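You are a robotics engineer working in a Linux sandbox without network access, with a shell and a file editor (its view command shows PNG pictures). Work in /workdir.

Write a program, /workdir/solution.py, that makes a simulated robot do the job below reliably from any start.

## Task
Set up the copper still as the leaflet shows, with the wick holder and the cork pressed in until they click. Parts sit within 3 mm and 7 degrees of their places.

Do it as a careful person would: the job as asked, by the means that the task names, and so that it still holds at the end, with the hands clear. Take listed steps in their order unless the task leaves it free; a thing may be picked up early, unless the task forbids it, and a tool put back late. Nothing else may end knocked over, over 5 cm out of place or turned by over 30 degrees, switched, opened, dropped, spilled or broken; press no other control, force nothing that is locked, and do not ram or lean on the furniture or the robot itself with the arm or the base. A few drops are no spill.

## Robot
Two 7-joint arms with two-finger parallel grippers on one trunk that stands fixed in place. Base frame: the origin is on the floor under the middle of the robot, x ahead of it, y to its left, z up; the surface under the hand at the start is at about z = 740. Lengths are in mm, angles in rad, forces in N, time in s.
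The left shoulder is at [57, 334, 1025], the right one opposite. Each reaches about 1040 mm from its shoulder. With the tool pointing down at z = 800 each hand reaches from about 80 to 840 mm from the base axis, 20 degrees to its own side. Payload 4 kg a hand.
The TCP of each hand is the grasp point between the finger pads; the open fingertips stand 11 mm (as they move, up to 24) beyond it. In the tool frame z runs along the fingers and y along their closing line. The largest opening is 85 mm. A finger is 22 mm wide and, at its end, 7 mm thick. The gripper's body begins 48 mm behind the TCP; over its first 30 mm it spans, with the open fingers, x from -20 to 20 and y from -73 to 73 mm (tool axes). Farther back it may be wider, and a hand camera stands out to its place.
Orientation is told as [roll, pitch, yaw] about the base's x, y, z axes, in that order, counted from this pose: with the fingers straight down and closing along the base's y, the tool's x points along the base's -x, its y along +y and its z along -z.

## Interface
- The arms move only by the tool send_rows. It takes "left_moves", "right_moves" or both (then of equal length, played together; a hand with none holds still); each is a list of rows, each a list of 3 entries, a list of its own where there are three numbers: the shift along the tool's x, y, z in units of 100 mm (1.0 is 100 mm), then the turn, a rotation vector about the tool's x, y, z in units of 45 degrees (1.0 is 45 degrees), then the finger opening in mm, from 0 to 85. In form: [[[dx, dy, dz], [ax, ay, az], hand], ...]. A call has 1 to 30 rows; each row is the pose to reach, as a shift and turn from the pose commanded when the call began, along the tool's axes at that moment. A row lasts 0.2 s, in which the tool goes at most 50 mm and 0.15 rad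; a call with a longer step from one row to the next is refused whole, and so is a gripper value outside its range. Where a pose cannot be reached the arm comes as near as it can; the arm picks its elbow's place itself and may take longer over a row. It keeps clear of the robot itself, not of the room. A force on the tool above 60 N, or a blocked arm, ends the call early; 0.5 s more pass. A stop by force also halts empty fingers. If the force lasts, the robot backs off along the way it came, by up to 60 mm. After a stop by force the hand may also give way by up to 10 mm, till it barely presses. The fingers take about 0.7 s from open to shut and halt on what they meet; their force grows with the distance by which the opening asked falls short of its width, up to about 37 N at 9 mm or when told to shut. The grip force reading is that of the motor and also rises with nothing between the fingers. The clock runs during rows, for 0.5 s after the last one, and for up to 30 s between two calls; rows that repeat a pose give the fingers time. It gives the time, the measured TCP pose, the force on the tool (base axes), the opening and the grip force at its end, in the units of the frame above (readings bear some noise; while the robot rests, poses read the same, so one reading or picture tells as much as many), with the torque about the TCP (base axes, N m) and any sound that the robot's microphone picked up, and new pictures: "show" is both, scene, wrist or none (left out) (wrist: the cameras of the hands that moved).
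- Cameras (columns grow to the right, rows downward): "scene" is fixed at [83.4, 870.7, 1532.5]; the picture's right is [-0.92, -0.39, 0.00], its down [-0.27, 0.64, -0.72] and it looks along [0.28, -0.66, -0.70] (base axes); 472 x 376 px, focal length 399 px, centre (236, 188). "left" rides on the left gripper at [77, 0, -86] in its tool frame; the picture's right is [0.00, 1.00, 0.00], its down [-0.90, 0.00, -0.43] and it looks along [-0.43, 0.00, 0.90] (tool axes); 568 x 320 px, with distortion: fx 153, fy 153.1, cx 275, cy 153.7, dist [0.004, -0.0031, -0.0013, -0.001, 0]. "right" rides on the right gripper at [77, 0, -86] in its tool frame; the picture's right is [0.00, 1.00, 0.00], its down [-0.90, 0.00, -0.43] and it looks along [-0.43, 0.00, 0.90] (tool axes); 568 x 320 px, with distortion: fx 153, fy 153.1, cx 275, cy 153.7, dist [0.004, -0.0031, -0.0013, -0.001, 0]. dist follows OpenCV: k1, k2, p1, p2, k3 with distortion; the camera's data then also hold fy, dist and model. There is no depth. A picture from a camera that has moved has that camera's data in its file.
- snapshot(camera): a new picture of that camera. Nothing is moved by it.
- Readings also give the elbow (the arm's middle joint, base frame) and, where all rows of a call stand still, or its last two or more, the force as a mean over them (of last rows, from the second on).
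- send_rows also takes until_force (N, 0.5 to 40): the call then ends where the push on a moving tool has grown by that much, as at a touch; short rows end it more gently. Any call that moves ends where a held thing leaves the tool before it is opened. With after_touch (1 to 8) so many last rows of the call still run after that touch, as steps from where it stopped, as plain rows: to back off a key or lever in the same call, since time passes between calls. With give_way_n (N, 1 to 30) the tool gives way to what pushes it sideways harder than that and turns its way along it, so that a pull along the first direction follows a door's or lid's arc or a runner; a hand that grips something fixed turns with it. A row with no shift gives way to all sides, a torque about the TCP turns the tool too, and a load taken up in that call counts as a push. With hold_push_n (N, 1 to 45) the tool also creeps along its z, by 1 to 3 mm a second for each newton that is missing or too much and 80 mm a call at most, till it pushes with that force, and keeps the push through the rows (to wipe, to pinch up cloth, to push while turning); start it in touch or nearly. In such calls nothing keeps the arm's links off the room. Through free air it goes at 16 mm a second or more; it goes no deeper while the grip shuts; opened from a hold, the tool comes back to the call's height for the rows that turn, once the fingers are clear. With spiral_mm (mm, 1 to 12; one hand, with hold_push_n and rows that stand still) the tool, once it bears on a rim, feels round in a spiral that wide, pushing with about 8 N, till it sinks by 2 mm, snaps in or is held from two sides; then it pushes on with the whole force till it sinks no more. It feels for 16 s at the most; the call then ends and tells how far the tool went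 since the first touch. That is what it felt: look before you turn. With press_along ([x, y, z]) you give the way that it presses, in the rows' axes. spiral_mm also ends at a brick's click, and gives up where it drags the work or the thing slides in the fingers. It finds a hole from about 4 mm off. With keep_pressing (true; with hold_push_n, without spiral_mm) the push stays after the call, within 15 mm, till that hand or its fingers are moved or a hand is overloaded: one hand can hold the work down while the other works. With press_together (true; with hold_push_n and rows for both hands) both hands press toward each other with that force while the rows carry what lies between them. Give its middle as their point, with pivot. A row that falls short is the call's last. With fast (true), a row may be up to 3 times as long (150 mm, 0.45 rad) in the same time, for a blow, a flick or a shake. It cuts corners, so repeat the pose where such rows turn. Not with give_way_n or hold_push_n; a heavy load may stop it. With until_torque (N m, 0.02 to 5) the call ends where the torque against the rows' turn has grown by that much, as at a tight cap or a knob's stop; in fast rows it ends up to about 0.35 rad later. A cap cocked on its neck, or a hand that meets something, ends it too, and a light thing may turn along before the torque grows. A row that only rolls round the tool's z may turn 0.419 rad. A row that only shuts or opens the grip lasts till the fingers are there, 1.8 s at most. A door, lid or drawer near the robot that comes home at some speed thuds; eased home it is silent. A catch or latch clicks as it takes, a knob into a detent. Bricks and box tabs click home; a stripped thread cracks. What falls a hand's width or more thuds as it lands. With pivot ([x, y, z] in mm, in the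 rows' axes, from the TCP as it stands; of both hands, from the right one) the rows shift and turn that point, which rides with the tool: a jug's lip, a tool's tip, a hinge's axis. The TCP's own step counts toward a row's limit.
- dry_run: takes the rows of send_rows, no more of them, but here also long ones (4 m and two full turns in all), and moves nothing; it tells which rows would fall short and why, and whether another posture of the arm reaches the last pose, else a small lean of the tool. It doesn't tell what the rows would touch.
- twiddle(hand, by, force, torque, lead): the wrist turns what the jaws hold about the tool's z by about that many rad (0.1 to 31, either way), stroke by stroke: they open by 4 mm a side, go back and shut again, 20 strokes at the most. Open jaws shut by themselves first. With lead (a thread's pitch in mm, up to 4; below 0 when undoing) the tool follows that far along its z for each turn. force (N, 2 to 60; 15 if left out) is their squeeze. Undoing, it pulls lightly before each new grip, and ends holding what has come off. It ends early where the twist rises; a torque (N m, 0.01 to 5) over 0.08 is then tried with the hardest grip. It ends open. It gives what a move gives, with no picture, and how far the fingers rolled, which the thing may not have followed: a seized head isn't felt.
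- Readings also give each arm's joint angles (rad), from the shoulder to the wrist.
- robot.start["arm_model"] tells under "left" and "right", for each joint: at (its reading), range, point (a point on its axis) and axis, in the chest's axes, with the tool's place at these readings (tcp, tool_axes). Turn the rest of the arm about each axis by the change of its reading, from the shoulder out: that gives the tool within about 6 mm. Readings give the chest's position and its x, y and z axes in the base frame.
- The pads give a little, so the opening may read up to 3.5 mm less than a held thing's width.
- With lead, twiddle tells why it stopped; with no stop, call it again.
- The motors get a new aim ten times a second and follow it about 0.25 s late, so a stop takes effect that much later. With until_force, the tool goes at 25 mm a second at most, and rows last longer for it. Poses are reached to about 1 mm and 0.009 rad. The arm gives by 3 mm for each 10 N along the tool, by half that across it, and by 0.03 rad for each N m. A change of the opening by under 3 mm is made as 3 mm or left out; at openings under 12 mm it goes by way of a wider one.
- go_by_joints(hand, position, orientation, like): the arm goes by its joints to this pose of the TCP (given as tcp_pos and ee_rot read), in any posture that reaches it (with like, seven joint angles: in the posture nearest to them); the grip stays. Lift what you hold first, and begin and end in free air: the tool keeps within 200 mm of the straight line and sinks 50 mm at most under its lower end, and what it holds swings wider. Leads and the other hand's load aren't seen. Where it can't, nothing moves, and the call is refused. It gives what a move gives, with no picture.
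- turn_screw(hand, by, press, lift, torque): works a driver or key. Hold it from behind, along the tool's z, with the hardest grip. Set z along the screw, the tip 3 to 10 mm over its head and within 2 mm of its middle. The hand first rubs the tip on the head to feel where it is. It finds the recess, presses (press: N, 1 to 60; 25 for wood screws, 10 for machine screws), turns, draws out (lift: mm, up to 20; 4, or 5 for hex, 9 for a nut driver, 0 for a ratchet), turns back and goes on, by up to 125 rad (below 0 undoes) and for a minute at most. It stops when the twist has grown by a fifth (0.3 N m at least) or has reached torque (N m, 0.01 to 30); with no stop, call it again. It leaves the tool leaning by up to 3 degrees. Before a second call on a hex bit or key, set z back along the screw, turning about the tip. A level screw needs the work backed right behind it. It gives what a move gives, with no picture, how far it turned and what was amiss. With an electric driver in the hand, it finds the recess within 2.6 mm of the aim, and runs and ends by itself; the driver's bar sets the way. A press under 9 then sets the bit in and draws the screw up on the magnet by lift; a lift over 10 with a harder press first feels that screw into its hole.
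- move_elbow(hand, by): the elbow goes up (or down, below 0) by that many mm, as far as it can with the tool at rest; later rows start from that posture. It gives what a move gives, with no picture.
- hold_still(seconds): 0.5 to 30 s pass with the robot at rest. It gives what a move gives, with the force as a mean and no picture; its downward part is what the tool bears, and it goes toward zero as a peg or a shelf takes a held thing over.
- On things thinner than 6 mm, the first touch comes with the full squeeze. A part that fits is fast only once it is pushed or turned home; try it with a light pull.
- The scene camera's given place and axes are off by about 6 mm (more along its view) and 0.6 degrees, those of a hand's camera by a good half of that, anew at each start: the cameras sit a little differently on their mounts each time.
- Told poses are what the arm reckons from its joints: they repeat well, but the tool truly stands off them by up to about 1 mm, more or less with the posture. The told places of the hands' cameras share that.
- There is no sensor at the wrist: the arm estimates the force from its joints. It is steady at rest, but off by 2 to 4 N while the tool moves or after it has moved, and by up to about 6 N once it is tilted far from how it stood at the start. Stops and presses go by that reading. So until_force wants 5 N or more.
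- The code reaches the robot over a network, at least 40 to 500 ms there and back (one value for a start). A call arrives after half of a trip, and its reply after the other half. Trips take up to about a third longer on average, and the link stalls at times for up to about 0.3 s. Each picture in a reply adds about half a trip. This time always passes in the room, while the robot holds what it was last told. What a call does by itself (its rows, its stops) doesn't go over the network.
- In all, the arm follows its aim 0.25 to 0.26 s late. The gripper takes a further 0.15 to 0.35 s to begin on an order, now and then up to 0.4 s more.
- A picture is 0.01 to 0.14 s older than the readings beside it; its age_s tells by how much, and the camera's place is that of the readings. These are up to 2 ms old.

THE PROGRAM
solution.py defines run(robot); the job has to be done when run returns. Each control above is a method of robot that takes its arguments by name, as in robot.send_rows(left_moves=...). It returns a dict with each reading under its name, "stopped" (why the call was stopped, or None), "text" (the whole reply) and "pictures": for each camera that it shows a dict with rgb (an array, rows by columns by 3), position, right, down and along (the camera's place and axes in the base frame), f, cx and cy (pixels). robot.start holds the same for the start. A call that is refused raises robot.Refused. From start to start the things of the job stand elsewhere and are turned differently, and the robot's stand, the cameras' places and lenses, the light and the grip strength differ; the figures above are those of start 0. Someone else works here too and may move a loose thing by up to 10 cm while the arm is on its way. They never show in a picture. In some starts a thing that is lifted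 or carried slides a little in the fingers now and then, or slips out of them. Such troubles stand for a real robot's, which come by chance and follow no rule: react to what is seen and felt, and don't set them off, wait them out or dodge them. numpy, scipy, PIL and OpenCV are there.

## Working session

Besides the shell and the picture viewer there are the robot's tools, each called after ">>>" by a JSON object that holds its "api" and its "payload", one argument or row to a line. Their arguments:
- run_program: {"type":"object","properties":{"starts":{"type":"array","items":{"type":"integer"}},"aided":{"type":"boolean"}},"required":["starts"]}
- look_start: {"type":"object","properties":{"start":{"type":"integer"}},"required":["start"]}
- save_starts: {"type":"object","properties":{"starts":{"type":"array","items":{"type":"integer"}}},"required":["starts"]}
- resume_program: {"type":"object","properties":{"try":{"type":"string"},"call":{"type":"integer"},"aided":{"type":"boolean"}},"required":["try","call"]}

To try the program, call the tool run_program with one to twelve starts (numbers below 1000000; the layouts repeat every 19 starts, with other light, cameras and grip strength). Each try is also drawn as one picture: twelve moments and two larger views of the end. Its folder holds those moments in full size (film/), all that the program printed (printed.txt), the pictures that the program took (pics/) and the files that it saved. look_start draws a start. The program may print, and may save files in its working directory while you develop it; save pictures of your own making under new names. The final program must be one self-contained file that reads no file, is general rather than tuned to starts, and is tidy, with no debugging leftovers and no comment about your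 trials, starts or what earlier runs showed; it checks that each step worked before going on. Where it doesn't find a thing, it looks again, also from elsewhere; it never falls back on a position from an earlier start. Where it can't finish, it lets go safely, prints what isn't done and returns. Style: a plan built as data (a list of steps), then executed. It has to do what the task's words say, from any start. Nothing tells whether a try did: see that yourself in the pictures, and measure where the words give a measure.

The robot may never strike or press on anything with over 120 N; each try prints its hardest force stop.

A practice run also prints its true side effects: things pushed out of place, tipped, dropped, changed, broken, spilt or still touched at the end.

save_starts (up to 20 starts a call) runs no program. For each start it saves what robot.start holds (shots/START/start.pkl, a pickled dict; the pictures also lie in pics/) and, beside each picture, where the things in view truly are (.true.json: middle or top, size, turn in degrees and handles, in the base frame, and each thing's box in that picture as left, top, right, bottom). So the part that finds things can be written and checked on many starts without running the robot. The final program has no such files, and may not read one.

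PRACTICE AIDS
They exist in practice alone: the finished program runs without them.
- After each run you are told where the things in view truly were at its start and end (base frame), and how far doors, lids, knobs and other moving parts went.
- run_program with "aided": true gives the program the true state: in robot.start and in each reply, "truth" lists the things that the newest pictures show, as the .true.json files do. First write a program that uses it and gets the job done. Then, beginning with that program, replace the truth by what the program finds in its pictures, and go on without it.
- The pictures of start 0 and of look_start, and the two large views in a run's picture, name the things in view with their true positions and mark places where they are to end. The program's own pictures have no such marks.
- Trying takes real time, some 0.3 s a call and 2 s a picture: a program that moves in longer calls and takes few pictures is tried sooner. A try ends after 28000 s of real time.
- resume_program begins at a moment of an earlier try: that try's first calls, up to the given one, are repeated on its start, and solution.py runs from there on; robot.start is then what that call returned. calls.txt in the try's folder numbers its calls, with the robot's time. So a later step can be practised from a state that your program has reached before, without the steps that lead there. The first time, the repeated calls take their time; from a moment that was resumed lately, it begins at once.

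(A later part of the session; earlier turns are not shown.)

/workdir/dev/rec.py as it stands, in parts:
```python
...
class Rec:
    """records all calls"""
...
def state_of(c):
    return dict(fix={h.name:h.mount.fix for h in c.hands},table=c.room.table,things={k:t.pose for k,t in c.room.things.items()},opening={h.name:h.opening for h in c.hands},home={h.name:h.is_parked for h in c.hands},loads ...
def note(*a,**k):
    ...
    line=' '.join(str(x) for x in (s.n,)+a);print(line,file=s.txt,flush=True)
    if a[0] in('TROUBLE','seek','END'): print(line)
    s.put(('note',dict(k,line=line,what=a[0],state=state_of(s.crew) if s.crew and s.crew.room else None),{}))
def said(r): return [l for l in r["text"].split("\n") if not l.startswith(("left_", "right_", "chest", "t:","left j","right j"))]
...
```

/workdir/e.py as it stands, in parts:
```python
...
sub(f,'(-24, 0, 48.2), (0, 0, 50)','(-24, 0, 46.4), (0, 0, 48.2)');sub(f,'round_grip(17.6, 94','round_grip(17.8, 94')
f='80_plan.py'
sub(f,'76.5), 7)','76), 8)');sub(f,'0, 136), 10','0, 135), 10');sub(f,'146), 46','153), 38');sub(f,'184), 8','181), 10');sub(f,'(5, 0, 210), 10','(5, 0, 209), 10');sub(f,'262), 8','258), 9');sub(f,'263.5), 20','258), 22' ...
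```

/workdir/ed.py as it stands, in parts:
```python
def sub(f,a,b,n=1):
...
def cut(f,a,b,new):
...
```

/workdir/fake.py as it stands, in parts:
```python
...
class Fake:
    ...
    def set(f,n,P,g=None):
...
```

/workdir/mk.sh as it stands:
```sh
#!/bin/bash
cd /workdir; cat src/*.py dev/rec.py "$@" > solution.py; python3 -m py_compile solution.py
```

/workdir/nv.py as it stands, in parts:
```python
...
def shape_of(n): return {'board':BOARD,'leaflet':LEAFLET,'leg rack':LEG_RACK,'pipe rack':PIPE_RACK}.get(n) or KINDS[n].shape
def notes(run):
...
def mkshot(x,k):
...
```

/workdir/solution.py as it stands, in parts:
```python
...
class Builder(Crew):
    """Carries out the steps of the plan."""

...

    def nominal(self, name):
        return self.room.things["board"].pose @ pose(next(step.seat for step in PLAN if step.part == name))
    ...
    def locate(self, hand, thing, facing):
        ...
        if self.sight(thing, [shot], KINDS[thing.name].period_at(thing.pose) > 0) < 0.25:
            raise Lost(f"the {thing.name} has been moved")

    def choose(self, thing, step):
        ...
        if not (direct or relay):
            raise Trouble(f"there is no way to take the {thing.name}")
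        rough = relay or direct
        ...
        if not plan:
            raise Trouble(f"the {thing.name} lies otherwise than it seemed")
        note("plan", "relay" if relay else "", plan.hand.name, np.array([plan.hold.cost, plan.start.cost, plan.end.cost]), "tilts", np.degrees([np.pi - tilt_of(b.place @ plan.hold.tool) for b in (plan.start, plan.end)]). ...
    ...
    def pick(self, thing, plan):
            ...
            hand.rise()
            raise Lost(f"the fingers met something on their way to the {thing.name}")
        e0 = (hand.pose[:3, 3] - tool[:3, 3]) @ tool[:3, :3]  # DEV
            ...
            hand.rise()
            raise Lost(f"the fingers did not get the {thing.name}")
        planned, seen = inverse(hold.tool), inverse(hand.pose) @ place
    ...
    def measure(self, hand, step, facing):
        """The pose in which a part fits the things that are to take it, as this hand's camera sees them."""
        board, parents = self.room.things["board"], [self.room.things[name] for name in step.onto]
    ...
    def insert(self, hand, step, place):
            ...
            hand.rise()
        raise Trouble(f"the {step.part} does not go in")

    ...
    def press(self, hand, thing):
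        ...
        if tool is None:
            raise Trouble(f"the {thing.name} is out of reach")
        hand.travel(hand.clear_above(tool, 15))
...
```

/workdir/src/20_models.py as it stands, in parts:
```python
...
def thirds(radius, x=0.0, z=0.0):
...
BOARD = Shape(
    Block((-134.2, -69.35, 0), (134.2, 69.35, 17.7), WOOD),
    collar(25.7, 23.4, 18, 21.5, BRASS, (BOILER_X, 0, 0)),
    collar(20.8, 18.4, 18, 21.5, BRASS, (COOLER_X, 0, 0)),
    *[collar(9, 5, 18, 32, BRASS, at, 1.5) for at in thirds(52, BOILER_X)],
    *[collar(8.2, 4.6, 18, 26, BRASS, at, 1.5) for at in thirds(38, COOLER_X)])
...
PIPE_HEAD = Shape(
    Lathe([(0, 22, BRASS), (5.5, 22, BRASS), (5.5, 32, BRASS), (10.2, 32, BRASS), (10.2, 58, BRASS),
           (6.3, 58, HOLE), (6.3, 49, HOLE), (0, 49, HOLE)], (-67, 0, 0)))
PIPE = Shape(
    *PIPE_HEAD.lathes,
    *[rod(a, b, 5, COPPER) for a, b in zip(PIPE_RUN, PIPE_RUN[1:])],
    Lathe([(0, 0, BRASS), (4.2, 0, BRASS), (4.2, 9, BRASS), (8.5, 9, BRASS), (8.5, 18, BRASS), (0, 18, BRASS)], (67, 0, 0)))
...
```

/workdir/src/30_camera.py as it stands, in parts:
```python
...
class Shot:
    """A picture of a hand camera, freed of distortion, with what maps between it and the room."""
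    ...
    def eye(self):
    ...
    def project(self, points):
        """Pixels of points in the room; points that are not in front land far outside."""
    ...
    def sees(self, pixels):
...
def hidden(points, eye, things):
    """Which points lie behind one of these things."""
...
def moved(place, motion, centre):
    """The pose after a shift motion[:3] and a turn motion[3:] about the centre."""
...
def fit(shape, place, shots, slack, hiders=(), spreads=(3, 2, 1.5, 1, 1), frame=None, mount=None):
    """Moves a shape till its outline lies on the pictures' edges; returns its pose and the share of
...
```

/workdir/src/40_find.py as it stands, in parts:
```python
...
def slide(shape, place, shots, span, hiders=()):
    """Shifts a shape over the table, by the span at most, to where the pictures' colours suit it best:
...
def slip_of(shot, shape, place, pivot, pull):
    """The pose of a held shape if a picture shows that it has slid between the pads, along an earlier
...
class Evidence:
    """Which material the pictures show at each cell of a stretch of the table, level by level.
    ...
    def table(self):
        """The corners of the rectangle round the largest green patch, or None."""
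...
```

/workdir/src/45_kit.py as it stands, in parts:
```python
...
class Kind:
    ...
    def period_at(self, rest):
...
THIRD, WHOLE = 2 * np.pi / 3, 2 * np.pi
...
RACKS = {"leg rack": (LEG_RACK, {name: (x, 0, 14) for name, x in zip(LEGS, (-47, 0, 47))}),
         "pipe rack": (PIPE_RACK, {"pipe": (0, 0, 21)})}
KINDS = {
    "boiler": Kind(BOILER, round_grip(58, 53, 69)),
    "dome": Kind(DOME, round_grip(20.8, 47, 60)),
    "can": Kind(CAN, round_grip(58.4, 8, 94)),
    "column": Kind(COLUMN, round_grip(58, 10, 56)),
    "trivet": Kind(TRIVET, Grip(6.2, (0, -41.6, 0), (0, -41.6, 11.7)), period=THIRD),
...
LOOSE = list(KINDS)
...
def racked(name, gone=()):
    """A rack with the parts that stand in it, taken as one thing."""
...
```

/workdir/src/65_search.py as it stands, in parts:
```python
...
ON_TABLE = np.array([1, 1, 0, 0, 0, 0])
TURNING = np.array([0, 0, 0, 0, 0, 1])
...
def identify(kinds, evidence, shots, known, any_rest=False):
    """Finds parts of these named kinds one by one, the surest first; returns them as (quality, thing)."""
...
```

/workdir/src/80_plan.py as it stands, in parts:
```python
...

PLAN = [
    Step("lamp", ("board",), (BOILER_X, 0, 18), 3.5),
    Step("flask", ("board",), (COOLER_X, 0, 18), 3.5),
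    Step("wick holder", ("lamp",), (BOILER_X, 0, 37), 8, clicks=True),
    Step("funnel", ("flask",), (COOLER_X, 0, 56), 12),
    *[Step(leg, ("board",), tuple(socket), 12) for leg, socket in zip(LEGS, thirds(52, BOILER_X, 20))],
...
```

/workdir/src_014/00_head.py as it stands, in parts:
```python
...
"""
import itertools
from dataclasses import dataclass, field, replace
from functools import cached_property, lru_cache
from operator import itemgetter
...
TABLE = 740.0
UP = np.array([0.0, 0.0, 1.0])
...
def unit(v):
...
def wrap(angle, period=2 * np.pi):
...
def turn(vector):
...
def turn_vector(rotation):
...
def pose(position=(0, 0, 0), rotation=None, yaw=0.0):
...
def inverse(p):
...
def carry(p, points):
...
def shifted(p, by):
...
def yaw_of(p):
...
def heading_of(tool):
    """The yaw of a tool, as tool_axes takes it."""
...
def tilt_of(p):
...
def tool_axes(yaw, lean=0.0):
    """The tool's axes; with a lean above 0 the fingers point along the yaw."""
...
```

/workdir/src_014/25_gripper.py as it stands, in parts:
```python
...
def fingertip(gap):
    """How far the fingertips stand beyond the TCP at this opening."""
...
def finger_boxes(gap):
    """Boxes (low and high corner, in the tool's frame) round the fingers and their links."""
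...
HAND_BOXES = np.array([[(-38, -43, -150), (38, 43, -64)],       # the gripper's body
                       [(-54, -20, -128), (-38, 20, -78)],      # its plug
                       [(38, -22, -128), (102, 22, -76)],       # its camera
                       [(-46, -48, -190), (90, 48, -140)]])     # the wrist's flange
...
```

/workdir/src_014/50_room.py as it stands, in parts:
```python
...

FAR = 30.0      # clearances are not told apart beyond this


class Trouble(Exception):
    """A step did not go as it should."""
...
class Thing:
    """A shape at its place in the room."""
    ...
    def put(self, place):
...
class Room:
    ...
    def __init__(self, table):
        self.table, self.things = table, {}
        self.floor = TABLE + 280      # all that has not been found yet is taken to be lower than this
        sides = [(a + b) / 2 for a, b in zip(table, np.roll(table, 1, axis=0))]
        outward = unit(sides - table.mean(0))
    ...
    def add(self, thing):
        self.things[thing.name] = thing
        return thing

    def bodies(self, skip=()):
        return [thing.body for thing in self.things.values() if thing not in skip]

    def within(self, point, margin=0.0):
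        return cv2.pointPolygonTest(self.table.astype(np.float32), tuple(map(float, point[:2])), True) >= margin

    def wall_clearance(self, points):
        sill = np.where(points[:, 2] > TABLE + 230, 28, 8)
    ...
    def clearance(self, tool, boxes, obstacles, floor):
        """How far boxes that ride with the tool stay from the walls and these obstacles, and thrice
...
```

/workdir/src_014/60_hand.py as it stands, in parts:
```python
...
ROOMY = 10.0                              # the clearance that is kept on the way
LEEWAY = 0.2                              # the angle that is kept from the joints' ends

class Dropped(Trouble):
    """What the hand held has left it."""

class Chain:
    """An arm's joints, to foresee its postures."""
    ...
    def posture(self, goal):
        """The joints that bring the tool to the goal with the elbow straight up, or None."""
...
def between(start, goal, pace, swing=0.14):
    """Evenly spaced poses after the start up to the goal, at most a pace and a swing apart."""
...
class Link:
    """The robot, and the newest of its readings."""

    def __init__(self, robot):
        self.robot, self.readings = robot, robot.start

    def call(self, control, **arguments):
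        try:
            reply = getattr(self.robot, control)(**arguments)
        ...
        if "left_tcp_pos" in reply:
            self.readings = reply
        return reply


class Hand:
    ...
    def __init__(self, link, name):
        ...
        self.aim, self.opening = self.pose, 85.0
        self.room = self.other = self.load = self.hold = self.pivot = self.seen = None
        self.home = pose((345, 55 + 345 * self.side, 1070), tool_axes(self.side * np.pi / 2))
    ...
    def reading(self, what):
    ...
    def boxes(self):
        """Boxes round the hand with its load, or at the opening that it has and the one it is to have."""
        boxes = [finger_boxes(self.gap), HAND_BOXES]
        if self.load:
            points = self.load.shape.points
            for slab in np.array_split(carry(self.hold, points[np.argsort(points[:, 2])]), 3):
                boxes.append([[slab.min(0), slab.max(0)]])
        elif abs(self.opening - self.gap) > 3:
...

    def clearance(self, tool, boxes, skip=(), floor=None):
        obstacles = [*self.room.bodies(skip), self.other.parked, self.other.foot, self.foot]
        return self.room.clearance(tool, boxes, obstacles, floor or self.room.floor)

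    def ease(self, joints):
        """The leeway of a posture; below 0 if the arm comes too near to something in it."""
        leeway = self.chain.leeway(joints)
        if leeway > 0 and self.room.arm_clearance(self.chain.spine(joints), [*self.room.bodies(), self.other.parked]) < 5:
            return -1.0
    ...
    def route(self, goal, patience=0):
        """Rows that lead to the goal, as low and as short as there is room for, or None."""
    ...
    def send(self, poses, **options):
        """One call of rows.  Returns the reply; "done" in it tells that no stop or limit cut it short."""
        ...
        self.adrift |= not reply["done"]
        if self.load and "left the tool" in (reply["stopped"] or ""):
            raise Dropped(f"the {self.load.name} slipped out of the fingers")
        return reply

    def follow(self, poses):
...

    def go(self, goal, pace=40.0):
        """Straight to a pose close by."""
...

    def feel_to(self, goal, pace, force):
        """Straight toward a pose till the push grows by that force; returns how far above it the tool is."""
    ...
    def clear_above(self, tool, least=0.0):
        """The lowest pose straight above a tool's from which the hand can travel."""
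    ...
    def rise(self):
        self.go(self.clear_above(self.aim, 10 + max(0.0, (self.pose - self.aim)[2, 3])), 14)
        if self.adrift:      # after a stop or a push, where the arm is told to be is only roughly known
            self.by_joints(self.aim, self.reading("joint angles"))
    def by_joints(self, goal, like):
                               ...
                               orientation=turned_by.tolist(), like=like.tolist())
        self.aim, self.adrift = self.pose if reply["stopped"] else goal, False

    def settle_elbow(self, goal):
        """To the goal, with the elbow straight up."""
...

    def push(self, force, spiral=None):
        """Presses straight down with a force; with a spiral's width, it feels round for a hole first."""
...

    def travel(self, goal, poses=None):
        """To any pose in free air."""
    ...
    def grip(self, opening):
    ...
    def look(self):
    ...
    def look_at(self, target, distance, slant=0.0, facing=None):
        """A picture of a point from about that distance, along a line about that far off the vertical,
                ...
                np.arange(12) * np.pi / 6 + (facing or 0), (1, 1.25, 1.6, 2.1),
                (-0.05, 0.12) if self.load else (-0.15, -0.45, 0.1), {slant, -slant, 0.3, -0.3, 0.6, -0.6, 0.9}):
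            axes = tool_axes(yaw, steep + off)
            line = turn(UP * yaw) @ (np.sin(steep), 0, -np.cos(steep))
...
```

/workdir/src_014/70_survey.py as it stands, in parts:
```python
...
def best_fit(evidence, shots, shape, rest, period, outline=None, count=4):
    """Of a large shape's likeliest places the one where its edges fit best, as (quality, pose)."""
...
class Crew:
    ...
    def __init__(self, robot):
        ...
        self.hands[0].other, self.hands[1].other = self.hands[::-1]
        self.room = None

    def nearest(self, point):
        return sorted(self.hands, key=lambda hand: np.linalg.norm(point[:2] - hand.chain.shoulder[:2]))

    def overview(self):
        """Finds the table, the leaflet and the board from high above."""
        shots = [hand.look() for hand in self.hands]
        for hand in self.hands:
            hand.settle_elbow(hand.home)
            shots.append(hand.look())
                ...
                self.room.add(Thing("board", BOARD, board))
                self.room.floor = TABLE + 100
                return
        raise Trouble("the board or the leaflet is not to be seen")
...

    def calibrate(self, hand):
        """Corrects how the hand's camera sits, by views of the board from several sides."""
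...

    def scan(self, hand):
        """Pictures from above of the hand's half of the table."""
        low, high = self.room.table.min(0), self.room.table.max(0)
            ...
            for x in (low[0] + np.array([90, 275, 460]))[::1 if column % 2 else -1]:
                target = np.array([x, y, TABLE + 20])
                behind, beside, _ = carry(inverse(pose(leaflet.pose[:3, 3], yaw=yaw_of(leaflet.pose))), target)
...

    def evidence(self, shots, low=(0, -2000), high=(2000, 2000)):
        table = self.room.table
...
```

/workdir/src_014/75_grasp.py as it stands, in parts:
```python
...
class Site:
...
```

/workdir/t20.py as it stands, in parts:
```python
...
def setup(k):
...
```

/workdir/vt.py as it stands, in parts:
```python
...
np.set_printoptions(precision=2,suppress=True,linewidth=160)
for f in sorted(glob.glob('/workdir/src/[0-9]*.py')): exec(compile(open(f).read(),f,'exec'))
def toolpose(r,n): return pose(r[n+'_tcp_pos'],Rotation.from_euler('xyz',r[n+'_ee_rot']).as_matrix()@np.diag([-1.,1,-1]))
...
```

```bash
cd /workdir && cat > /tmp/p2.py <<'E'
import sys; sys.path.insert(0,'/workdir')
from ed import *
# ---- room
sub('50_room.py','''        self.table, self.things = table, {}
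''','''        self.table, self.things = table, {}
        self.missing = {}             # the things that are to be looked for, and where they were last
''')
sub('50_room.py','''        self.things[thing.name] = thing
        return thing
''','''        self.things[thing.name] = thing
        self.missing.pop(thing.name, None)

    def lose(self, thing):
        self.things.pop(thing.name, None)
        self.missing[thing.name], self.floor = thing.middle, TABLE + TALLEST
''')
sub('50_room.py','''FAR = 30.0      # clearances are not told apart beyond this
''','''FAR = 30.0           # clearances are not told apart beyond this
TALLEST = 100.0      # no part stands higher on the table
''')
cut('50_room.py','    def within(self','    def wall_clearance','')
# ---- hand
cut('60_hand.py','class Dropped','class Chain','')
sub('60_hand.py','''    """The robot, and the newest of its readings."""

    def __init__(self, robot):
        self.robot, self.readings = robot, robot.start
''','''    """The robot, the newest of its readings, and how many clicks it has heard."""

    def __init__(self, robot):
        self.robot, self.readings, self.clicks = robot, robot.start, 0
''')
sub('60_hand.py','''            self.readings = reply
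''','''            self.readings = reply
        self.clicks += any(sound in str(reply.get("heard")) for sound in ("snap", "click"))
''')
sub('60_hand.py','self.room = self.other = self.load = self.hold = self.pivot = self.seen = None','''self.room = self.other = None
        self.load = self.hold = None      # the thing in the fingers, and its pose in the tool's frame''')
sub('60_hand.py','''        """Boxes round the hand with its load, or at the opening that it has and the one it is to have."""''','''        """Boxes round the hand: with its load, which may slide a little, or else at the opening
        that it has and the one that it is to have."""''')
sub('60_hand.py','boxes.append([[slab.min(0), slab.max(0)]])','boxes.append([[slab.min(0) - (7, 0, 0), slab.max(0) + (7, 0, 9)]])')
sub('60_hand.py','''        if self.load and "left the tool" in (reply["stopped"] or ""):
            raise Dropped(f"the {self.load.name} slipped out of the fingers")
        return reply
''','''        self.mind_load(reply)
        return reply

    def mind_load(self, reply):
        thing = self.load
        if thing:
            thing.put(self.pose @ self.hold)
            if "left the tool" in (reply["stopped"] or "") or self.gap < 2.5:
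                self.load = None
                self.room.lose(thing)
                raise Trouble(f"the {thing.name} slipped out of the fingers")
''')
cut('60_hand.py','    def go(self','    def feel_to','')
sub('60_hand.py','''        self.go(self.clear_above(self.aim, 10 + max(0.0, (self.pose - self.aim)[2, 3])), 14)
''','''        goal = self.clear_above(self.aim, 10 + max(0.0, (self.pose - self.aim)[2, 3]))
        self.follow(list(filter(self.chain.in_reach, between(self.aim, goal, 14))))
''')
sub('60_hand.py','''if reply["stopped"] else goal, False
''','''if reply["stopped"] else goal, False
        self.mind_load(reply)
''')
cut('60_hand.py','    def push(self','    def travel','''    def push(self, force, poses=None, **options):
        """Presses straight down with a force, where it stands or while it goes through some poses."""
        reply = self.send(poses or [self.aim] * 10, hold_push_n=force,
                          press_along=(-UP @ self.aim[:3, :3]).tolist(), **options)
        self.aim, self.adrift = self.pose, True
        return reply

    def wiggle(self):
        """Presses lightly while it goes round a small circle and twists to and fro."""
        angles = np.linspace(0, 2 * WHOLE, 25)[1:]
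        swell = np.minimum(np.minimum(angles, angles[-1] - angles) / 2, 1)
        return self.push(8, [moved(self.aim, size * np.array([1.3 * np.cos(a), 1.3 * np.sin(a), 0, 0, 0, 0.02 * np.sin(1.5 * a)]),
                                   self.load.middle) for a, size in zip(angles, swell)])

''')
sub('60_hand.py','''        if self.load:
            self.load.put(self.pose @ self.hold)
        return Shot(reply["pictures"][self.name], self.pose, self.gap, self.mount)''','''        return Shot(reply["pictures"][self.name], self.pose, self.gap, self.mount, bool(self.load))''')
sub('60_hand.py','''
                (-0.05, 0.12) if self.load else (-0.15, -0.45, 0.1), {slant''','''
                (-0.15, -0.45, 0.1), {slant''')
# ---- survey
sub('70_survey.py','''        self.room = None

''','''        self.room = None
        self.fitted = []           # the parts that sit on the board
        self.unracked = set()      # those that have left their racks
        self.doubted = set()       # those that have been given up for lost before
        self.chance = np.random.default_rng(0)

    def others(self, thing):
        return [other for other in self.room.things.values() if other is not thing]

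''')
sub('70_survey.py','self.room.floor = TABLE + 100\n                return','self.room.floor = TABLE + TALLEST\n                return')
cut('70_survey.py','    def calibrate(self','    def scan','''    def move_board(self, place):
        """The board is at this place, and with it all that sits on it."""
        motion = place @ inverse(self.room.things["board"].pose)
        for thing in (self.room.things[name] for name in ["board", *self.fitted]):
            thing.put(motion @ thing.pose)

    def find_board(self, hand):
        """Finds the board anew, from high above."""
        board = self.room.things["board"]
        shots = [hand.look_at(board.middle, 420, slant) for slant in (0.0, 0.5)]
        evidence = Evidence(shots, board.middle[:2] - 330, board.middle[:2] + 330, 6, 110)
        quality, place = best_fit(evidence, shots, BOARD, np.eye(4), WHOLE)
        note("seek", "board", round(quality, 2), place[:2, 3] - board.pose[:2, 3]) if place is not None else 0  # DEV
        if quality < 0.55:
            raise Trouble("the board is not to be seen")
        self.move_board(place @ pose(yaw=np.pi * (place[:3, 0] @ board.pose[:3, 0] < 0)))

    def calibrate(self, hand):
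        """Corrects how the hand's camera sits, by views of the board from several sides."""
        board = self.room.things["board"]
        for more in (0, 0.3, -0.3):
            bearing = np.arctan2(*(board.middle - hand.chain.shoulder)[1::-1]) + more
            shots = [hand.look_at(board.middle, 210, slant, bearing + hand.side * yaw)
                     for yaw, slant in ((0.6, 0.7), (1.6, 0.15), (3.0, 0.0), (4.4, 0.3), (5.5, 0.55))]
            fits = []
            for flip in (0, np.pi):
                hand.mount.fix = np.eye(4)
                place, support = fit(BOARD, board.pose @ pose(yaw=flip), shots, 10 * ON_TABLE + 0.05 * TURNING,
                                     mount=hand.mount, spreads=(9, 7, 6, 5, 4, 3, 2, 1.5, 1, 1, 0.7))
                fits.append((support, place, hand.mount.fix))
            support, place, hand.mount.fix = max(fits, key=first)
            note("calibrate", [round(f[0], 2) for f in fits], place[:2, 3].round(1), hand.mount.fix[:3, 3].round(1), np.degrees(turn_vector(hand.mount.fix[:3, :3])).round(2))  # DEV
            if support > 0.5:
                self.move_board(place)
                return shots
            hand.mount.fix = np.eye(4)
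            self.find_board(hand)
        raise Trouble(f"the {hand.name} camera's views of the board do not agree")

''')
sub('70_survey.py','''    def scan(self, hand):
        """Pictures from above of the hand's half of the table."""''','''    def scan(self, hand, scatter=0.0):
        """Pictures from above of the hand's half of the table, from places that are scattered by so much."""''')
sub('70_survey.py','target = np.array([x, y, TABLE + 20])','target = np.r_[(x, y) + self.chance.uniform(-scatter, scatter, 2), TABLE + 20]')
cut('70_survey.py','    def evidence(self',None,'''    def recognise(self, shots, any_rest, low=(0, -2000), high=(2000, 2000)):
        """Enters those of the missing things that these pictures show within a stretch of the table."""
        room = self.room
        evidence = Evidence(shots, np.maximum(low, room.table.min(0) - (50, 0)), np.minimum(high, room.table.max(0)),
                            2.5, TALLEST, room.things.values(), room.table)
        racks = {name: racked(name, self.unracked) for name in room.missing if name in RACKS}
        for _, whole in identify(racks, evidence, shots, room.things.values()):
            rack, parts = RACKS[whole.name]
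            room.add(Thing(whole.name, rack, whole.pose))
            for name in sorted(parts.keys() - self.unracked):
                room.add(Thing(name, KINDS[name].shape, whole.pose @ pose(parts[name])))
        loose = {name: KINDS[name] for name in room.missing if name in KINDS}
        for _, thing in identify(loose, evidence, shots, room.things.values(), any_rest):
            room.add(thing)
            note("seek", thing.name, round(_, 2), thing.pose[:3, 3], np.degrees(tilt_of(thing.pose)).round()) if any_rest else 0  # DEV

    def rack_of(self, name):
        """The name of the rack that a part still stands in, or else its own."""
        return next((rack for rack, (_, parts) in RACKS.items() if name in parts.keys() - self.unracked), name)

    def lose(self, thing):
        """Gives a thing up for lost; the first time, together with the rack that it stands in."""
        if thing.name in self.doubted:
            self.unracked.add(thing.name)
        self.doubted.add(thing.name)
        whole = self.room.things[self.rack_of(thing.name)]
        for name in [name for name in self.room.things if self.rack_of(name) == whole.name]:
            del self.room.things[name]
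        self.room.lose(whole)

    def take_stock(self, shots):
        """Gives up for lost what one of these pictures shows not to be in its place on the table."""
        for name in [name for name in [*RACKS, *LOOSE] if name not in [*self.fitted, *self.doubted]]:
            thing = self.room.things.get(name)
            if thing and any(gone_from(shot, thing, self.others(thing)) for shot in shots):
                note("TROUBLE", "doubt", name)  # DEV
                self.lose(thing)

    def seek(self):
        """Looks for the missing things: round where they were, then all over the table."""
        room = self.room
        for around in [around for around in room.missing.values() if around is not None]:
            hand, bearing = self.nearest(around)[0], self.chance.uniform(0, WHOLE)
            offsets = [(0, 0, 0), *(turn(UP * bearing) @ offset for offset in thirds(80))]
            shots = [hand.look_at(np.r_[(around + offset)[:2], TABLE + 20], 235) for offset in offsets]
            self.recognise(shots, True, around[:2] - 220, around[:2] + 220)
        if room.missing:
            self.recognise([shot for hand in self.hands for shot in self.scan(hand, 45)], True)
        note("TROUBLE", "not found", *room.missing) if room.missing else 0  # DEV
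        room.missing, room.floor = {}, TABLE + 15

    def survey(self):
        """Finds all that is on the table."""
        self.overview()
        shots = [shot for hand in self.hands[::-1] for shot in self.calibrate(hand) + self.scan(hand)]
        self.room.missing = dict.fromkeys([*RACKS, *LOOSE])
        self.recognise(shots, False)
        self.take_stock(shots)
        self.seek()
''')
open('/workdir/src/65_search.py','a').write('''

def gone_from(shot, thing, hiders):
    """Whether a picture has a good view of a thing's place and does not show it there."""
    points, way = carry(thing.pose, thing.shape.points[::7]), shot.eye - thing.middle
    if np.linalg.norm(way) > 200 + 5 * thing.shape.reach or unit(way)[2] < 0.6:
        return False
    if (shot.sees(shot.project(points)) & ~hidden(points, shot.eye, hiders)).mean() < 0.7:
        return False
    return slide(thing.shape, thing.pose, [shot], 5, hiders)[0] < 0.12
''')
E
python3 /tmp/p2.py && cat > src/85_build.py <<'E'


# ---------------------------------------------------------------- handling the parts

def mouth_of(thing):
    """The piece of a thing that takes the next part, and the middle of its top in the thing's frame."""
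    piece = PIPE_HEAD if thing.shape is PIPE else thing.shape
    return piece, np.r_[piece.lathes[0].origin[:2], piece.points[:, 2].max()]


class Builder(Crew):
    """Carries out the steps of the plan."""

    def nominal(self, name):
        return self.room.things["board"].pose @ pose(next(step.seat for step in PLAN if step.part == name))

    # -- looking closely

    def sight(self, thing, shape, shot, turns):
        """Corrects a thing's pose by a picture of it, or of a piece of it, from straight above;
        returns how well the edges fit."""
        place, support = fit(shape, thing.pose, [shot], (3, 3, 2, 0, 0, 0.1 * turns), self.others(thing))
        note("sight", thing.name, round(support, 2), place[:3, 3] - thing.pose[:3, 3], round(np.degrees(turn_vector(place[:3, :3] @ thing.pose[:3, :3].T)[2]), 1), show=[(thing.name, place)])  # DEV
        thing.put(shifted(place, UP * (thing.pose - place)[2, 3]))
        return support

    def sight_board(self, hand, shot):
        board = self.room.things["board"]
        place, support = max((fit(BOARD, board.pose, [shot], (slack, slack, 2, 0, 0, slack / 300), self.others(board), spreads)
                              for slack, spreads in ((3, (3, 2, 1.5, 1, 1)), (8, (9, 7, 5, 4, 3, 2, 1.5, 1, 1)))),
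                             key=itemgetter(1))
        note("sight", "board", round(support, 2), place[:3, 3] - board.pose[:3, 3], round(np.degrees(wrap(yaw_of(place) - yaw_of(board.pose))), 1), show=[("board", place)])  # DEV
        if support < 0.3:
            self.find_board(hand)
            raise Trouble("the board has been moved")
        self.move_board(shifted(place, UP * (board.pose - place)[2, 3]))

    def locate(self, hand, thing, facing):
        """Looks at a loose thing and its neighbours from close above, and corrects its pose."""
        shot = hand.look_at(np.r_[thing.middle[:2], thing.body.high[2]], 110 + thing.shape.reach / 2, 0.0, facing)
        if self.sight(thing, thing.shape, shot, KINDS[thing.name].period_at(thing.pose) > 0) < 0.25:
            self.lose(thing)
        self.take_stock([shot])
        if self.room.missing:
            raise Trouble(f"the {' and the '.join(self.room.missing)} got out of place")

    def measure(self, hand, step, facing):
        """The pose in which a part fits the things that are to take it, as this hand's camera sees them."""
        board = self.room.things["board"]
        if step.onto == ("board",):
            self.sight_board(hand, hand.look_at(carry(board.pose, (*step.seat[:2], 25)), 140, 0.0, facing))
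            return self.nominal(step.part)
        should, are = [], []
        for parent in (self.room.things[name] for name in step.onto):
            piece, mouth = mouth_of(parent)
            shot = hand.look_at(carry(parent.pose, mouth), 140, 0.0, facing)
            self.sight_board(hand, shot)
            if self.sight(parent, piece, shot, False) < 0.25:
                raise Trouble(f"the {parent.name} is no longer in its place")
            should.append(carry(self.nominal(parent.name), mouth) * (1, 1, 0))
            are.append(carry(parent.pose, mouth) * (1, 1, 0))
            note("parent", parent.name, (are[-1] - should[-1])[:2])  # DEV
        centre, off = np.mean(should, 0), np.mean(are, 0) - np.mean(should, 0)
        yaw = np.cross(should - centre, np.subtract(are, should))[:, 2].sum() / (np.square(should - centre).sum() + 1)
        return moved(self.nominal(step.part), np.r_[off, UP * yaw], centre)

    def inspect(self, hand, thing, seat):
        """Looks whether a thing sits in its seat, if need be from more sides; corrects its pose."""
        top = carry(seat, np.r_[thing.shape.middle[:2], thing.shape.points[:, 2].max()])
        slack, shots = (2, 2, 2, 0.04, 0.04, 0.05 * (KINDS[thing.name].period > 0)), [hand.look()]
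        for slant, yaw in ((0.0, 0.0), (0.6, 1.5), (0.6, -1.5)):
            shots.append(hand.look_at(top, 125, slant, heading_of(shots[0].tool) + yaw))
            place, support = fit(thing.shape, seat, shots, slack, self.others(thing))
            off = carry(place, thing.shape.middle) - carry(seat, thing.shape.middle)
            note("inspect", round(support, 2), "moved", off, "off", carry(place, thing.shape.middle) - carry(self.nominal(thing.name), thing.shape.middle), "tilt", round(np.degrees(tilt_of(place)), 1), show=[(thing.name, place)], shots=len(shots))  # DEV
            if support > 0.35 and np.linalg.norm(off) < 4 and tilt_of(place) < 0.09:
                thing.put(pose(seat[:3, 3] + off * (1, 1, 0), yaw=yaw_of(place)))
                return True
        thing.put(place)
        if support < 0.35:
            self.lose(thing)
        return False

    # -- taking

    def choose(self, thing, step):
        """The next transfer that brings a thing toward its seat, and the seat if it gets there with it."""
        short, rise, seat = UP * 3.5 * step.clicks, step.depth + 28, None
        here, there = Site(self.room, thing, thing.pose), Site(self.room, thing, shifted(self.nominal(step.part), short), rise)
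        direct = plan_transfer(self.hands, here, there, 12)
        relay = (not direct or direct.start.cost > 1.5) and plan_relay(
            self.hands, thing, here, there, direct.cost + 1 if direct else 18)
        if not (direct or relay):
            raise Trouble(f"there is no way to take the {thing.name}")
        rough = relay or direct
        if relay:
            there = Site(self.room, thing, relay.end.place)
        else:
            seat = self.measure(rough.hand, step, heading_of(rough.end.place @ rough.hold.tool))
            there = Site(self.room, thing, shifted(seat, short), rise)
        self.locate(rough.hand, thing, heading_of(rough.start.place @ rough.hold.tool))
        plan = plan_transfer([rough.hand], Site(self.room, thing, thing.pose), there, 14)
        if not plan:
            raise Trouble(f"the {thing.name} lies otherwise than it seemed")
        note("plan", "relay" if relay else "", plan.hand.name, np.array([plan.hold.cost, plan.start.cost, plan.end.cost]), "tilts", np.degrees([np.pi - tilt_of(b.place @ plan.hold.tool) for b in (plan.start, plan.end)]).round(), "w", plan.hold.width, plan.start.opening, plan.end.opening)  # DEV
        return plan, seat

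    def pick(self, thing, plan):
        hand, hold, place = plan.hand, plan.hold, plan.start.place
        tool, hand.opening = place @ hold.tool, plan.start.opening
        hand.travel(hand.clear_above(tool, 20))
        seen, support = fit(thing.shape, place, [hand.look()], 3 * ON_TABLE, self.others(thing))
        note("hover", round(support, 2), (seen[:3, 3] - place[:3, 3]) @ tool[:3, :3], show=[(thing.name, seen)])  # DEV
        if support < 0.2 or np.linalg.norm(seen[:3, 3] - place[:3, 3]) > 4:
            self.lose(thing)
            raise Trouble(f"the {thing.name} has been moved")
        if hand.feel_to(tool, 5, 9) > 2.5:
            hand.rise()
            self.lose(thing)
            raise Trouble(f"the fingers met something on their way to the {thing.name}")
        e0 = (hand.pose[:3, 3] - tool[:3, 3]) @ tool[:3, :3]  # DEV
        hand.grip(0)
        note("grip", e0, (hand.pose[:3, 3] - tool[:3, 3]) @ tool[:3, :3], "gap", round(hand.gap - hold.width, 1), hand.reading("force"))  # DEV
        if not -4.5 < hand.gap - hold.width < 3:
            hand.grip(plan.start.opening)
            hand.rise()
            self.lose(thing)
            raise Trouble(f"the fingers did not get the {thing.name}")
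        planned, seen = inverse(hold.tool), inverse(hand.pose) @ place
        miss = np.r_[carry(seen, hold.pivot) - carry(planned, hold.pivot), turn_vector(seen[:3, :3] @ planned[:3, :3].T)]
        hand.hold = moved(planned, miss * (1, 0, 1, 0, 1, 0), carry(planned, hold.pivot))      # the pads align the rest
        hand.load = self.room.things.pop(thing.name)
        self.unracked.add(thing.name)
        self.plan = plan
        note("gripped")  # DEV
        hand.rise()
        self.follow_slip(hand, hand.look())

    def follow_slip(self, hand, shot):
        """Corrects how the load sits in the fingers if a picture shows that it has slid; tells whether it has."""
        thing, plan = hand.load, self.plan
        pull = shot.tool[:3, :3] @ -(plan.start.place @ plan.hold.tool)[2, :3]
        place = slip_of(shot, thing.shape, thing.pose, plan.hold.pivot, pull)
        note("hold", "slid" if place is not None else "", "gap", round(hand.gap - plan.hold.width, 1), show=[(thing.name, thing.pose if place is None else place)])  # DEV
        if place is not None:
            thing.put(place)
            hand.hold = inverse(shot.tool) @ place
        return place is not None

    # -- setting down

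    def bring_over(self, hand, place, height):
        """Holds the load above a place, by a height at least; returns the tool's pose for that place."""
        thing = hand.load
        for _ in range(3):
            hand.travel(hand.clear_above(place @ inverse(hand.hold), height))
            shot = hand.look()
            if not self.follow_slip(hand, shot):
                break
        frame = pose(carry(thing.pose, self.plan.hold.pivot), shot.tool[:3, :3])
        seen = fit(thing.shape, thing.pose, [shot], (0.2, 1, 0.2, 0.005, 0.005, 0.005), (), (2, 1.5, 1, 1), frame)[0]
        aside = carry(inverse(frame) @ seen, self.plan.hold.pivot)[1]
        note("aside", round(aside, 1))  # DEV
        hand.hold = shifted(hand.hold, (0, aside, 0))
        return place @ inverse(hand.hold)

    def lower(self, hand, tool, depth, enough):
        """Lowers the load into what takes it by a depth, till the tool is near enough to its pose.
        Where the load meets a rim, it feels round for the way in.  Returns how far above the pose it ends."""
        hand.feel_to(shifted(tool, UP * (depth + 3)), 5, 9)
        left = hand.feel_to(shifted(tool, -UP * 5), 1.3, 6) - 5
        note("insert", "err", (hand.pose[:3, 3] - tool[:3, 3])[:2], "left", round(left, 1), hand.reading("force"), hand.reading("torque") * 100, hand.link.readings["stopped"] is not None)  # DEV
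        for remedy, above in ((partial(hand.push, 8), enough), (hand.wiggle, enough),
                              (partial(hand.push, 8, spiral_mm=4), max(enough, 0.4 * depth))):
            if depth and left > above:
                t0 = hand.link.readings["t"]  # DEV
                remedy()
                left = hand.pose[2, 3] - tool[2, 3]
                note("wiggle" if remedy == hand.wiggle else "spiral" if remedy.keywords else "push", hand.pose[:3, 3] - tool[:3, 3], hand.reading("force"), round(hand.link.readings["t"] - t0), said(hand.link.readings))  # DEV
        return left

    def let_go(self, hand, opening):
        thing, hand.load = hand.load, None
        self.room.add(thing)
        hand.grip(opening)
        hand.rise()

    def set_down(self, hand, place, opening):
        """Leaves the load at a place on the table or in a rack."""
        thing = hand.load
        depth = 10 * (carry(place, thing.shape.points)[:, 2].min() > TABLE + 5)
        self.lower(hand, self.bring_over(hand, place, 15), depth, 2.5)
        self.let_go(hand, opening)
        thing.put(place)

    def put_back(self, hand):
        """Leaves the load where it was taken or, if that can't be, on an open spot."""
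        thing, start = hand.load, self.plan.start
        places = [start.place] if carry(start.place, thing.shape.points)[:, 2].min() < TABLE + 25 else []
        for way, spot, yaw in itertools.product((start.place, thing.pose), free_spots(self.room, thing), range(6)):
            place = pose(rotation=turn(UP * yaw) @ way[:3, :3])
            points = carry(place, thing.shape.points)
            places.append(shifted(place, np.r_[spot - points.mean(0)[:2], TABLE - points[:, 2].min()]))
        for place in places:
            tool = place @ inverse(hand.hold)
            if hand.has_room(tool, start.opening) and hand.route(hand.clear_above(tool, 15), 10):
                note("TROUBLE", "put back", places.index(place) if 0 else "")  # DEV
                self.set_down(hand, place, start.opening)
                return
        raise Trouble(f"there is no place for the {thing.name}")

    # -- fitting

    def insert(self, hand, step, berth):
        """Brings the load into its seat and, if it is one that clicks, tries to press it home at once."""
        place = shifted(berth.place, -UP * 3.5 * step.clicks)
        tool = self.bring_over(hand, place, step.depth + 4)
        if not hand.has_room(shifted(tool, UP * 3.5 * step.clicks), berth.opening):
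            raise Trouble(f"the {step.part} has slid too far in the fingers")
        enough = 5.5 if step.clicks else min(2.5, 0.6 * step.depth)
        if not -3.5 < self.lower(hand, tool, step.depth, enough) < enough:
            raise Trouble(f"the {step.part} does not go in")
        if step.clicks:
            hand.push(30)
            note("push20", hand.pose[:3, 3] - tool[:3, 3], hand.reading("force"), said(hand.link.readings))  # DEV
        self.let_go(hand, berth.opening)

    def press(self, hand, thing):
        """Pushes a part home with the shut fingertips."""
        top = carry(thing.pose, mouth_of(thing)[1]) + UP * fingertip(0)
        hand.opening = 0
        tools = [pose(top, tool_axes(heading_of(hand.aim) + yaw, lean))
                 for lean in (0, 0.2, -0.2, 0.4, -0.4) for yaw in np.array([0, 1, -1, 2, -2, 3, -3, 4, -4, 6]) * np.pi / 6]
        tool = next((tool for tool in tools if hand.ease(hand.chain.posture(shifted(tool, UP * 25))) > LEEWAY + 0.1), None)
        if tool is None:
            raise Trouble(f"the {thing.name} is out of reach")
        hand.travel(hand.clear_above(tool, 15))
        left = hand.feel_to(shifted(tool, -UP * 8), 2, 7) - 8
        before = said(hand.link.readings)  # DEV
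        hand.push(40)
        note("press", round(left, 1), round(hand.pose[2, 3] - tool[2, 3], 1), hand.reading("force"), before, said(hand.link.readings))  # DEV
        hand.rise()
        hand.opening = 30

    def fetch_and_fit(self, step):
        """Brings a part to its seat, or else to where it can be taken better; tells whether it is seated."""
        thing = self.room.things[step.part]
        plan, seat = self.choose(thing, step)
        hand = plan.hand
        self.pick(thing, plan)
        if seat is None:
            self.set_down(hand, plan.end.place, plan.end.opening)
            return False
        clicks = self.link.clicks
        self.insert(hand, step, plan.end)
        seat = pose(np.r_[thing.pose[:2, 3], seat[2, 3]], yaw=yaw_of(thing.pose))
        thing.put(seat)
        if step.clicks and self.link.clicks == clicks:
            self.press(hand, thing)
            if self.link.clicks == clicks:
                raise Trouble(f"the {step.part} did not click")
        if not self.inspect(hand, thing, seat):
            raise Trouble(f"the {step.part} does not sit in its place")
        return True

    def set_right(self):
        """After a mishap: frees the hands, and finds what has gone astray."""
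        for hand in self.hands:
            if not hand.is_parked and (hand.adrift or hand.clearance(hand.aim, hand.boxes()) < ROOMY):
                hand.rise()
            if hand.load:
                self.put_back(hand)
        if self.room.missing:
            self.seek()

    def carry_out(self, step):
        note("STEP", step.part)  # DEV
        trouble = Trouble(f"the {step.part} does not get to its place")
        for _ in range(ATTEMPTS):
            try:
                self.set_right()
                if step.part not in self.room.things:
                    self.room.missing[self.rack_of(step.part)], self.room.floor = None, TABLE + TALLEST
                    raise Trouble(f"the {step.part} is not to be found")
                if self.fetch_and_fit(step):
                    self.fitted.append(step.part)
                    return
            except Trouble as reason:
                trouble = reason
                note("TROUBLE", reason)  # DEV
        raise trouble

    def withdraw(self):
        """Puts down what a hand still holds and takes both away from the table."""
        for hand in sorted(self.hands, key=lambda hand: hand.is_parked):
            if self.room and not hand.is_parked:
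                for action in (hand.rise, lambda: hand.load and self.put_back(hand), hand.park):
                    with contextlib.suppress(Trouble):
                        action()


def run(robot):
    builder = Builder(robot)
    try:
        builder.survey()
        for step in PLAN:
            builder.carry_out(step)
        print("The still is set up.")
    except Trouble as reason:
        print(f"Given up, as {reason}. Not fitted:", ", ".join(step.part for step in PLAN if step.part not in builder.fitted))
    finally:
        builder.withdraw()
E
cat > /tmp/p3.py <<'E'
import sys; sys.path.insert(0,'/workdir')
from ed import *
sub('00_head.py','import itertools\n','import contextlib\nimport itertools\n')
sub('00_head.py','cached_property, lru_cache','cached_property, lru_cache, partial')
sub('80_plan.py','PLAN = [','ATTEMPTS = 10      # at each step\n\nPLAN = [')
sub('60_hand.py','''    def ease(self, joints):''','''    def has_room(self, tool, opening):
        """Whether the hand itself can be at a pose and open there."""
        boxes = np.vstack([finger_boxes(self.gap), finger_boxes(opening), HAND_BOXES])
        return self.clearance(tool, boxes, TABLE - 1) > -1 and self.ease(self.chain.posture(tool)) > LEEWAY / 2

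    def ease(self, joints):''')
sub('60_hand.py','def clearance(self, tool, boxes, skip=(), floor=None):','def clearance(self, tool, boxes, floor=None):')
sub('60_hand.py','*self.room.bodies(skip), self.other.parked','*self.room.bodies(), self.other.parked')
sub('85_build.py','''    def nominal(self, name):''','''    def __init__(self, robot):
        super().__init__(robot)
        self.plan = None      # the transfer that is under way

    def nominal(self, name):''')
sub('dev/rec.py',"(h.load.name,h.hold,h.pivot)","(h.load.name,h.hold,c.plan.hold.pivot)")
sub('dev/rec.py',"if a[0] in('TROUBLE','seek','END')","if a[0] in('TROUBLE','seek','END','slip')")
E
python3 /tmp/p3.py; cat > dev/e7.py <<'E'


_run=run
def run(robot):
    import traceback
    t0=_time.process_time();rec=Rec(robot);init=Builder.__init__;sv=Builder.survey
    def i2(s,r): init(s,r);rec.crew=s
    def s2(s): sv(s);note('END','survey cpu',round(_time.process_time()-t0),set(LOOSE)-set(s.room.things) or '')
    Builder.__init__=i2;Builder.survey=s2
    try: _run(rec)
    except Exception as e: note('END',repr(e),traceback.format_exc())
    note('END','fitted',len(rec.crew.fitted),'cpu',round(_time.process_time()-t0),'t',rec.last['t'])
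E
cat > t24.py <<'E'
# dry run of motion on the fake robot (no vision)
from t20 import *
import vt,fake,t20
G=Builder.carry_out.__globals__
G['fit']=lambda shape,place,*a,**k:(place,.7);G['home_in']=lambda kind,place,*a,**k:(.7,place);G['slip_of']=lambda *a:None;G['gone_from']=lambda *a:False
G['Shot']=lambda pic,tool,gap,mount,h:type('S',(),{'tool':tool})
def nt(*a,**k):
    if a[0]=='STEP': nt.s=a[1]
    if a[0]=='TROUBLE': import traceback;e=a[1];print('  ',nt.s,*a[1:],[(x.name,x.lineno) for x in traceback.extract_tb(e.__traceback__)][2:] if isinstance(e,Exception) else '');nt.n+=1
    if nt.n>2: raise KeyError
G['note']=nt
def prep(k):
    f,c=setup(k);c.__class__=Builder;nt.n=0
    f.r['left_force']=f.r['right_force']=[0,0,0];f.r['stopped']=None;f.r['left_torque']=f.r['right_torque']=[0,0,0]
    for h in c.hands: h.settle_elbow(h.home)
    def pick(thing,plan): f.width=plan.hold.width;Builder.pick(c,thing,plan)
    def lower(hand,tool,depth,enough): hand.feel_to(tool,5,9);c.link.clicks+=len(c.fitted)%2;return 0
    def press(hand,thing): Builder.press(c,hand,thing);c.link.clicks+=1
    c.pick=pick;c.lower=lower;c.press=press
    return f,c
for k in map(int,sys.argv[1:]):
    f,c=prep(k);t=time.time()
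    try:
        for st in PLAN: c.carry_out(st)
        c.withdraw()
    except (Trouble,KeyError) as e: print('  ',st.part,'FAILED',[h.aim[:3,3].round() for h in c.hands])
    print(k,f.n,'calls',round(f.t),'sim s',round(time.time()-t),'cpu',flush=True)
E
bash all24.sh
```

```text
0 435 calls 702 sim s 43 cpu
1 445 calls 677 sim s 41 cpu
2 426 calls 647 sim s 31 cpu
3 443 calls 678 sim s 31 cpu
4 445 calls 710 sim s 37 cpu
5 412 calls 649 sim s 28 cpu
6 429 calls 647 sim s 30 cpu
7 434 calls 649 sim s 37 cpu
8 439 calls 693 sim s 30 cpu
9 413 calls 645 sim s 30 cpu
10 437 calls 688 sim s 43 cpu
11 422 calls 644 sim s 33 cpu
12 420 calls 650 sim s 33 cpu
   pipe the right arm finds no free way [('insert', 221), ('bring_over', 160), ('travel', 313)]
   pipe put back  
   pipe the right arm finds no free way [('insert', 221), ('bring_over', 160), ('travel', 313)]
   pipe FAILED [array([ 650.,  477., 1444.]), array([ 773., -147.,  904.])]
13 417 calls 672 sim s 30 cpu
14 425 calls 680 sim s 35 cpu
   coil the left arm finds no free way [('pick', 16), ('pick', 115), ('travel', 313)]
   coil the left arm finds no free way [('pick', 16), ('pick', 115), ('travel', 313)]
   coil the left arm finds no free way [('pick', 16), ('pick', 115), ('travel', 313)]
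   coil FAILED [array([ 361., -327.,  826.]), array([ 662., -247., 1444.])]
15 281 calls 429 sim s 43 cpu
   coil there is no way to take the coil [('choose', 98)]
   coil there is no way to take the coil [('choose', 98)]
   coil there is no way to take the coil [('choose', 98)]
   coil FAILED [array([572., 213., 916.]), array([ 662., -247., 1444.])]
16 250 calls 369 sim s 39 cpu
17 440 calls 681 sim s 30 cpu
18 432 calls 659 sim s 31 cpu
```

```bash
cd /workdir && cat > t38.py <<'E'
from nv import *
import collections
G=gone_from.__globals__;sl=G['slide'];sc=[]
def s2(*a): r=sl(*a);sc.append(r[0]);return r
G['slide']=s2;R=collections.defaultdict(list)
for run in sys.argv[1:]:
    N,log=notes(run);k0=next(k for n,k,p in N if k['what']=='END' or k['what']=='STEP');n0=next(n for n,k,p in N if k is k0)
    todo=[];n=0
    for name,k,r in log:
        if name=='note': continue
        n+=name!='start'
        if 14<n<=n0:
            for a,p in r.get('pictures',{}).items():
                if a!='scene': todo.append((n,k0,(a,p,r)))
    todo+=[(n,k,p[-1]) for n,k,p in N if k['what']=='sight' and k['show'][0][0]!='board']
    for n,k,x in todo:
        s=mkshot(x,k);T=[Thing(m,shape_of(m),p) for m,p in k['state']['things'].items()];b=k['state']['things']['board']
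        for t in T:
            if t.name in [*RACKS,*LOOSE] and t.body.low[2]<TABLE+5:
                sc.clear();gone_from(s,t,[o for o in T if o is not t])
                if sc: R[t.name].append((round(float(sc[0]),2),run[4:],n))
for k,l in R.items():
    l.sort();print(k,len(l),'med',np.median([x[0] for x in l]),*['%.2f %s/%d |'%x for x in l[:6]])
E
python3 t38.py 014_start5 014_start14 014_start18 014_start1016 014_start1035 014_start1073 013_start20 013_start21 013_start9
```

```text
cork 43 med 0.44 0.19 start14/178 | 0.22 start14/288 | 0.27 start18/524 | 0.29 start21/62 | 0.29 start5/18 | 0.32 start18/59 |
basket 47 med 0.63 0.51 start18/70 | 0.51 start5/20 | 0.52 start5/84 | 0.53 start14/268 | 0.53 start21/66 | 0.55 start18/364 |
leg rack 76 med 0.445 0.24 start20/305 | 0.26 start20/55 | 0.29 start21/55 | 0.30 start1016/56 | 0.30 start1035/56 | 0.30 start14/27 |
flask 44 med 0.62 0.31 start20/17 | 0.35 start20/51 | 0.40 start1016/83 | 0.40 start20/28 | 0.49 start1035/44 | 0.49 start14/105 |
wick holder 27 med 0.61 0.27 start1035/133 | 0.50 start18/132 | 0.51 start18/151 | 0.53 start14/57 | 0.55 start5/129 | 0.58 start14/18 |
pipe rack 45 med 0.42 0.21 start5/423 | 0.24 start5/346 | 0.30 start5/324 | 0.32 start14/33 | 0.33 start5/33 | 0.34 start1016/34 |
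funnel 37 med 0.63 0.45 start1016/109 | 0.45 start1073/79 | 0.46 start18/181 | 0.48 start14/178 | 0.51 start1016/32 | 0.51 start20/161 |
can 28 med 0.43 0.20 start1016/42 | 0.23 start1073/42 | 0.23 start9/40 | 0.25 start1035/42 | 0.33 start18/42 | 0.35 start1016/138 |
thermometer 58 med 0.61 0.31 start5/164 | 0.33 start18/26 | 0.42 start1016/21 | 0.42 start5/550 | 0.47 start18/553 | 0.47 start5/324 |
tripod 27 med 0.36 0.09 start1016/36 | 0.09 start1073/36 | 0.10 start1035/36 | 0.10 start9/34 | 0.11 start5/164 | 0.13 start1016/83 |
coil 52 med 0.435 0.23 start1035/23 | 0.24 start20/141 | 0.30 start20/170 | 0.32 start1035/44 | 0.35 start1073/23 | 0.36 start20/23 |
lid 33 med 0.67 0.49 start5/426 | 0.50 start18/430 | 0.51 start14/178 | 0.51 start14/419 | 0.51 start18/291 | 0.52 start14/105 |
boiler 53 med 0.43 0.26 start1073/161 | 0.29 start5/251 | 0.34 start20/21 | 0.35 start1016/54 | 0.35 start5/66 | 0.36 start1073/67 |
trivet 39 med 0.43 0.34 start18/72 | 0.34 start18/270 | 0.35 start14/268 | 0.35 start21/72 | 0.39 start21/68 | 0.39 start9/74 |
lamp 36 med 0.625 0.23 start1035/160 | 0.32 start1035/67 | 0.41 start9/64 | 0.42 start1073/106 | 0.45 start9/79 | 0.46 start21/76 |
dome 60 med 0.55 0.22 start1035/79 | 0.34 start9/74 | 0.36 start1035/77 | 0.36 start1073/161 | 0.37 start1035/107 | 0.39 start20/133 |
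column 41 med 0.45 -0.13 start1035/160 | 0.38 start20/74 | 0.39 start5/74 | 0.40 start1016/69 | 0.40 start1035/107 | 0.40 start1073/69 |
sieve 30 med 0.715 0.43 start1035/107 | 0.50 start5/348 | 0.52 start18/364 | 0.53 start1035/79 | 0.59 start1035/160 | 0.59 start14/357 |
```

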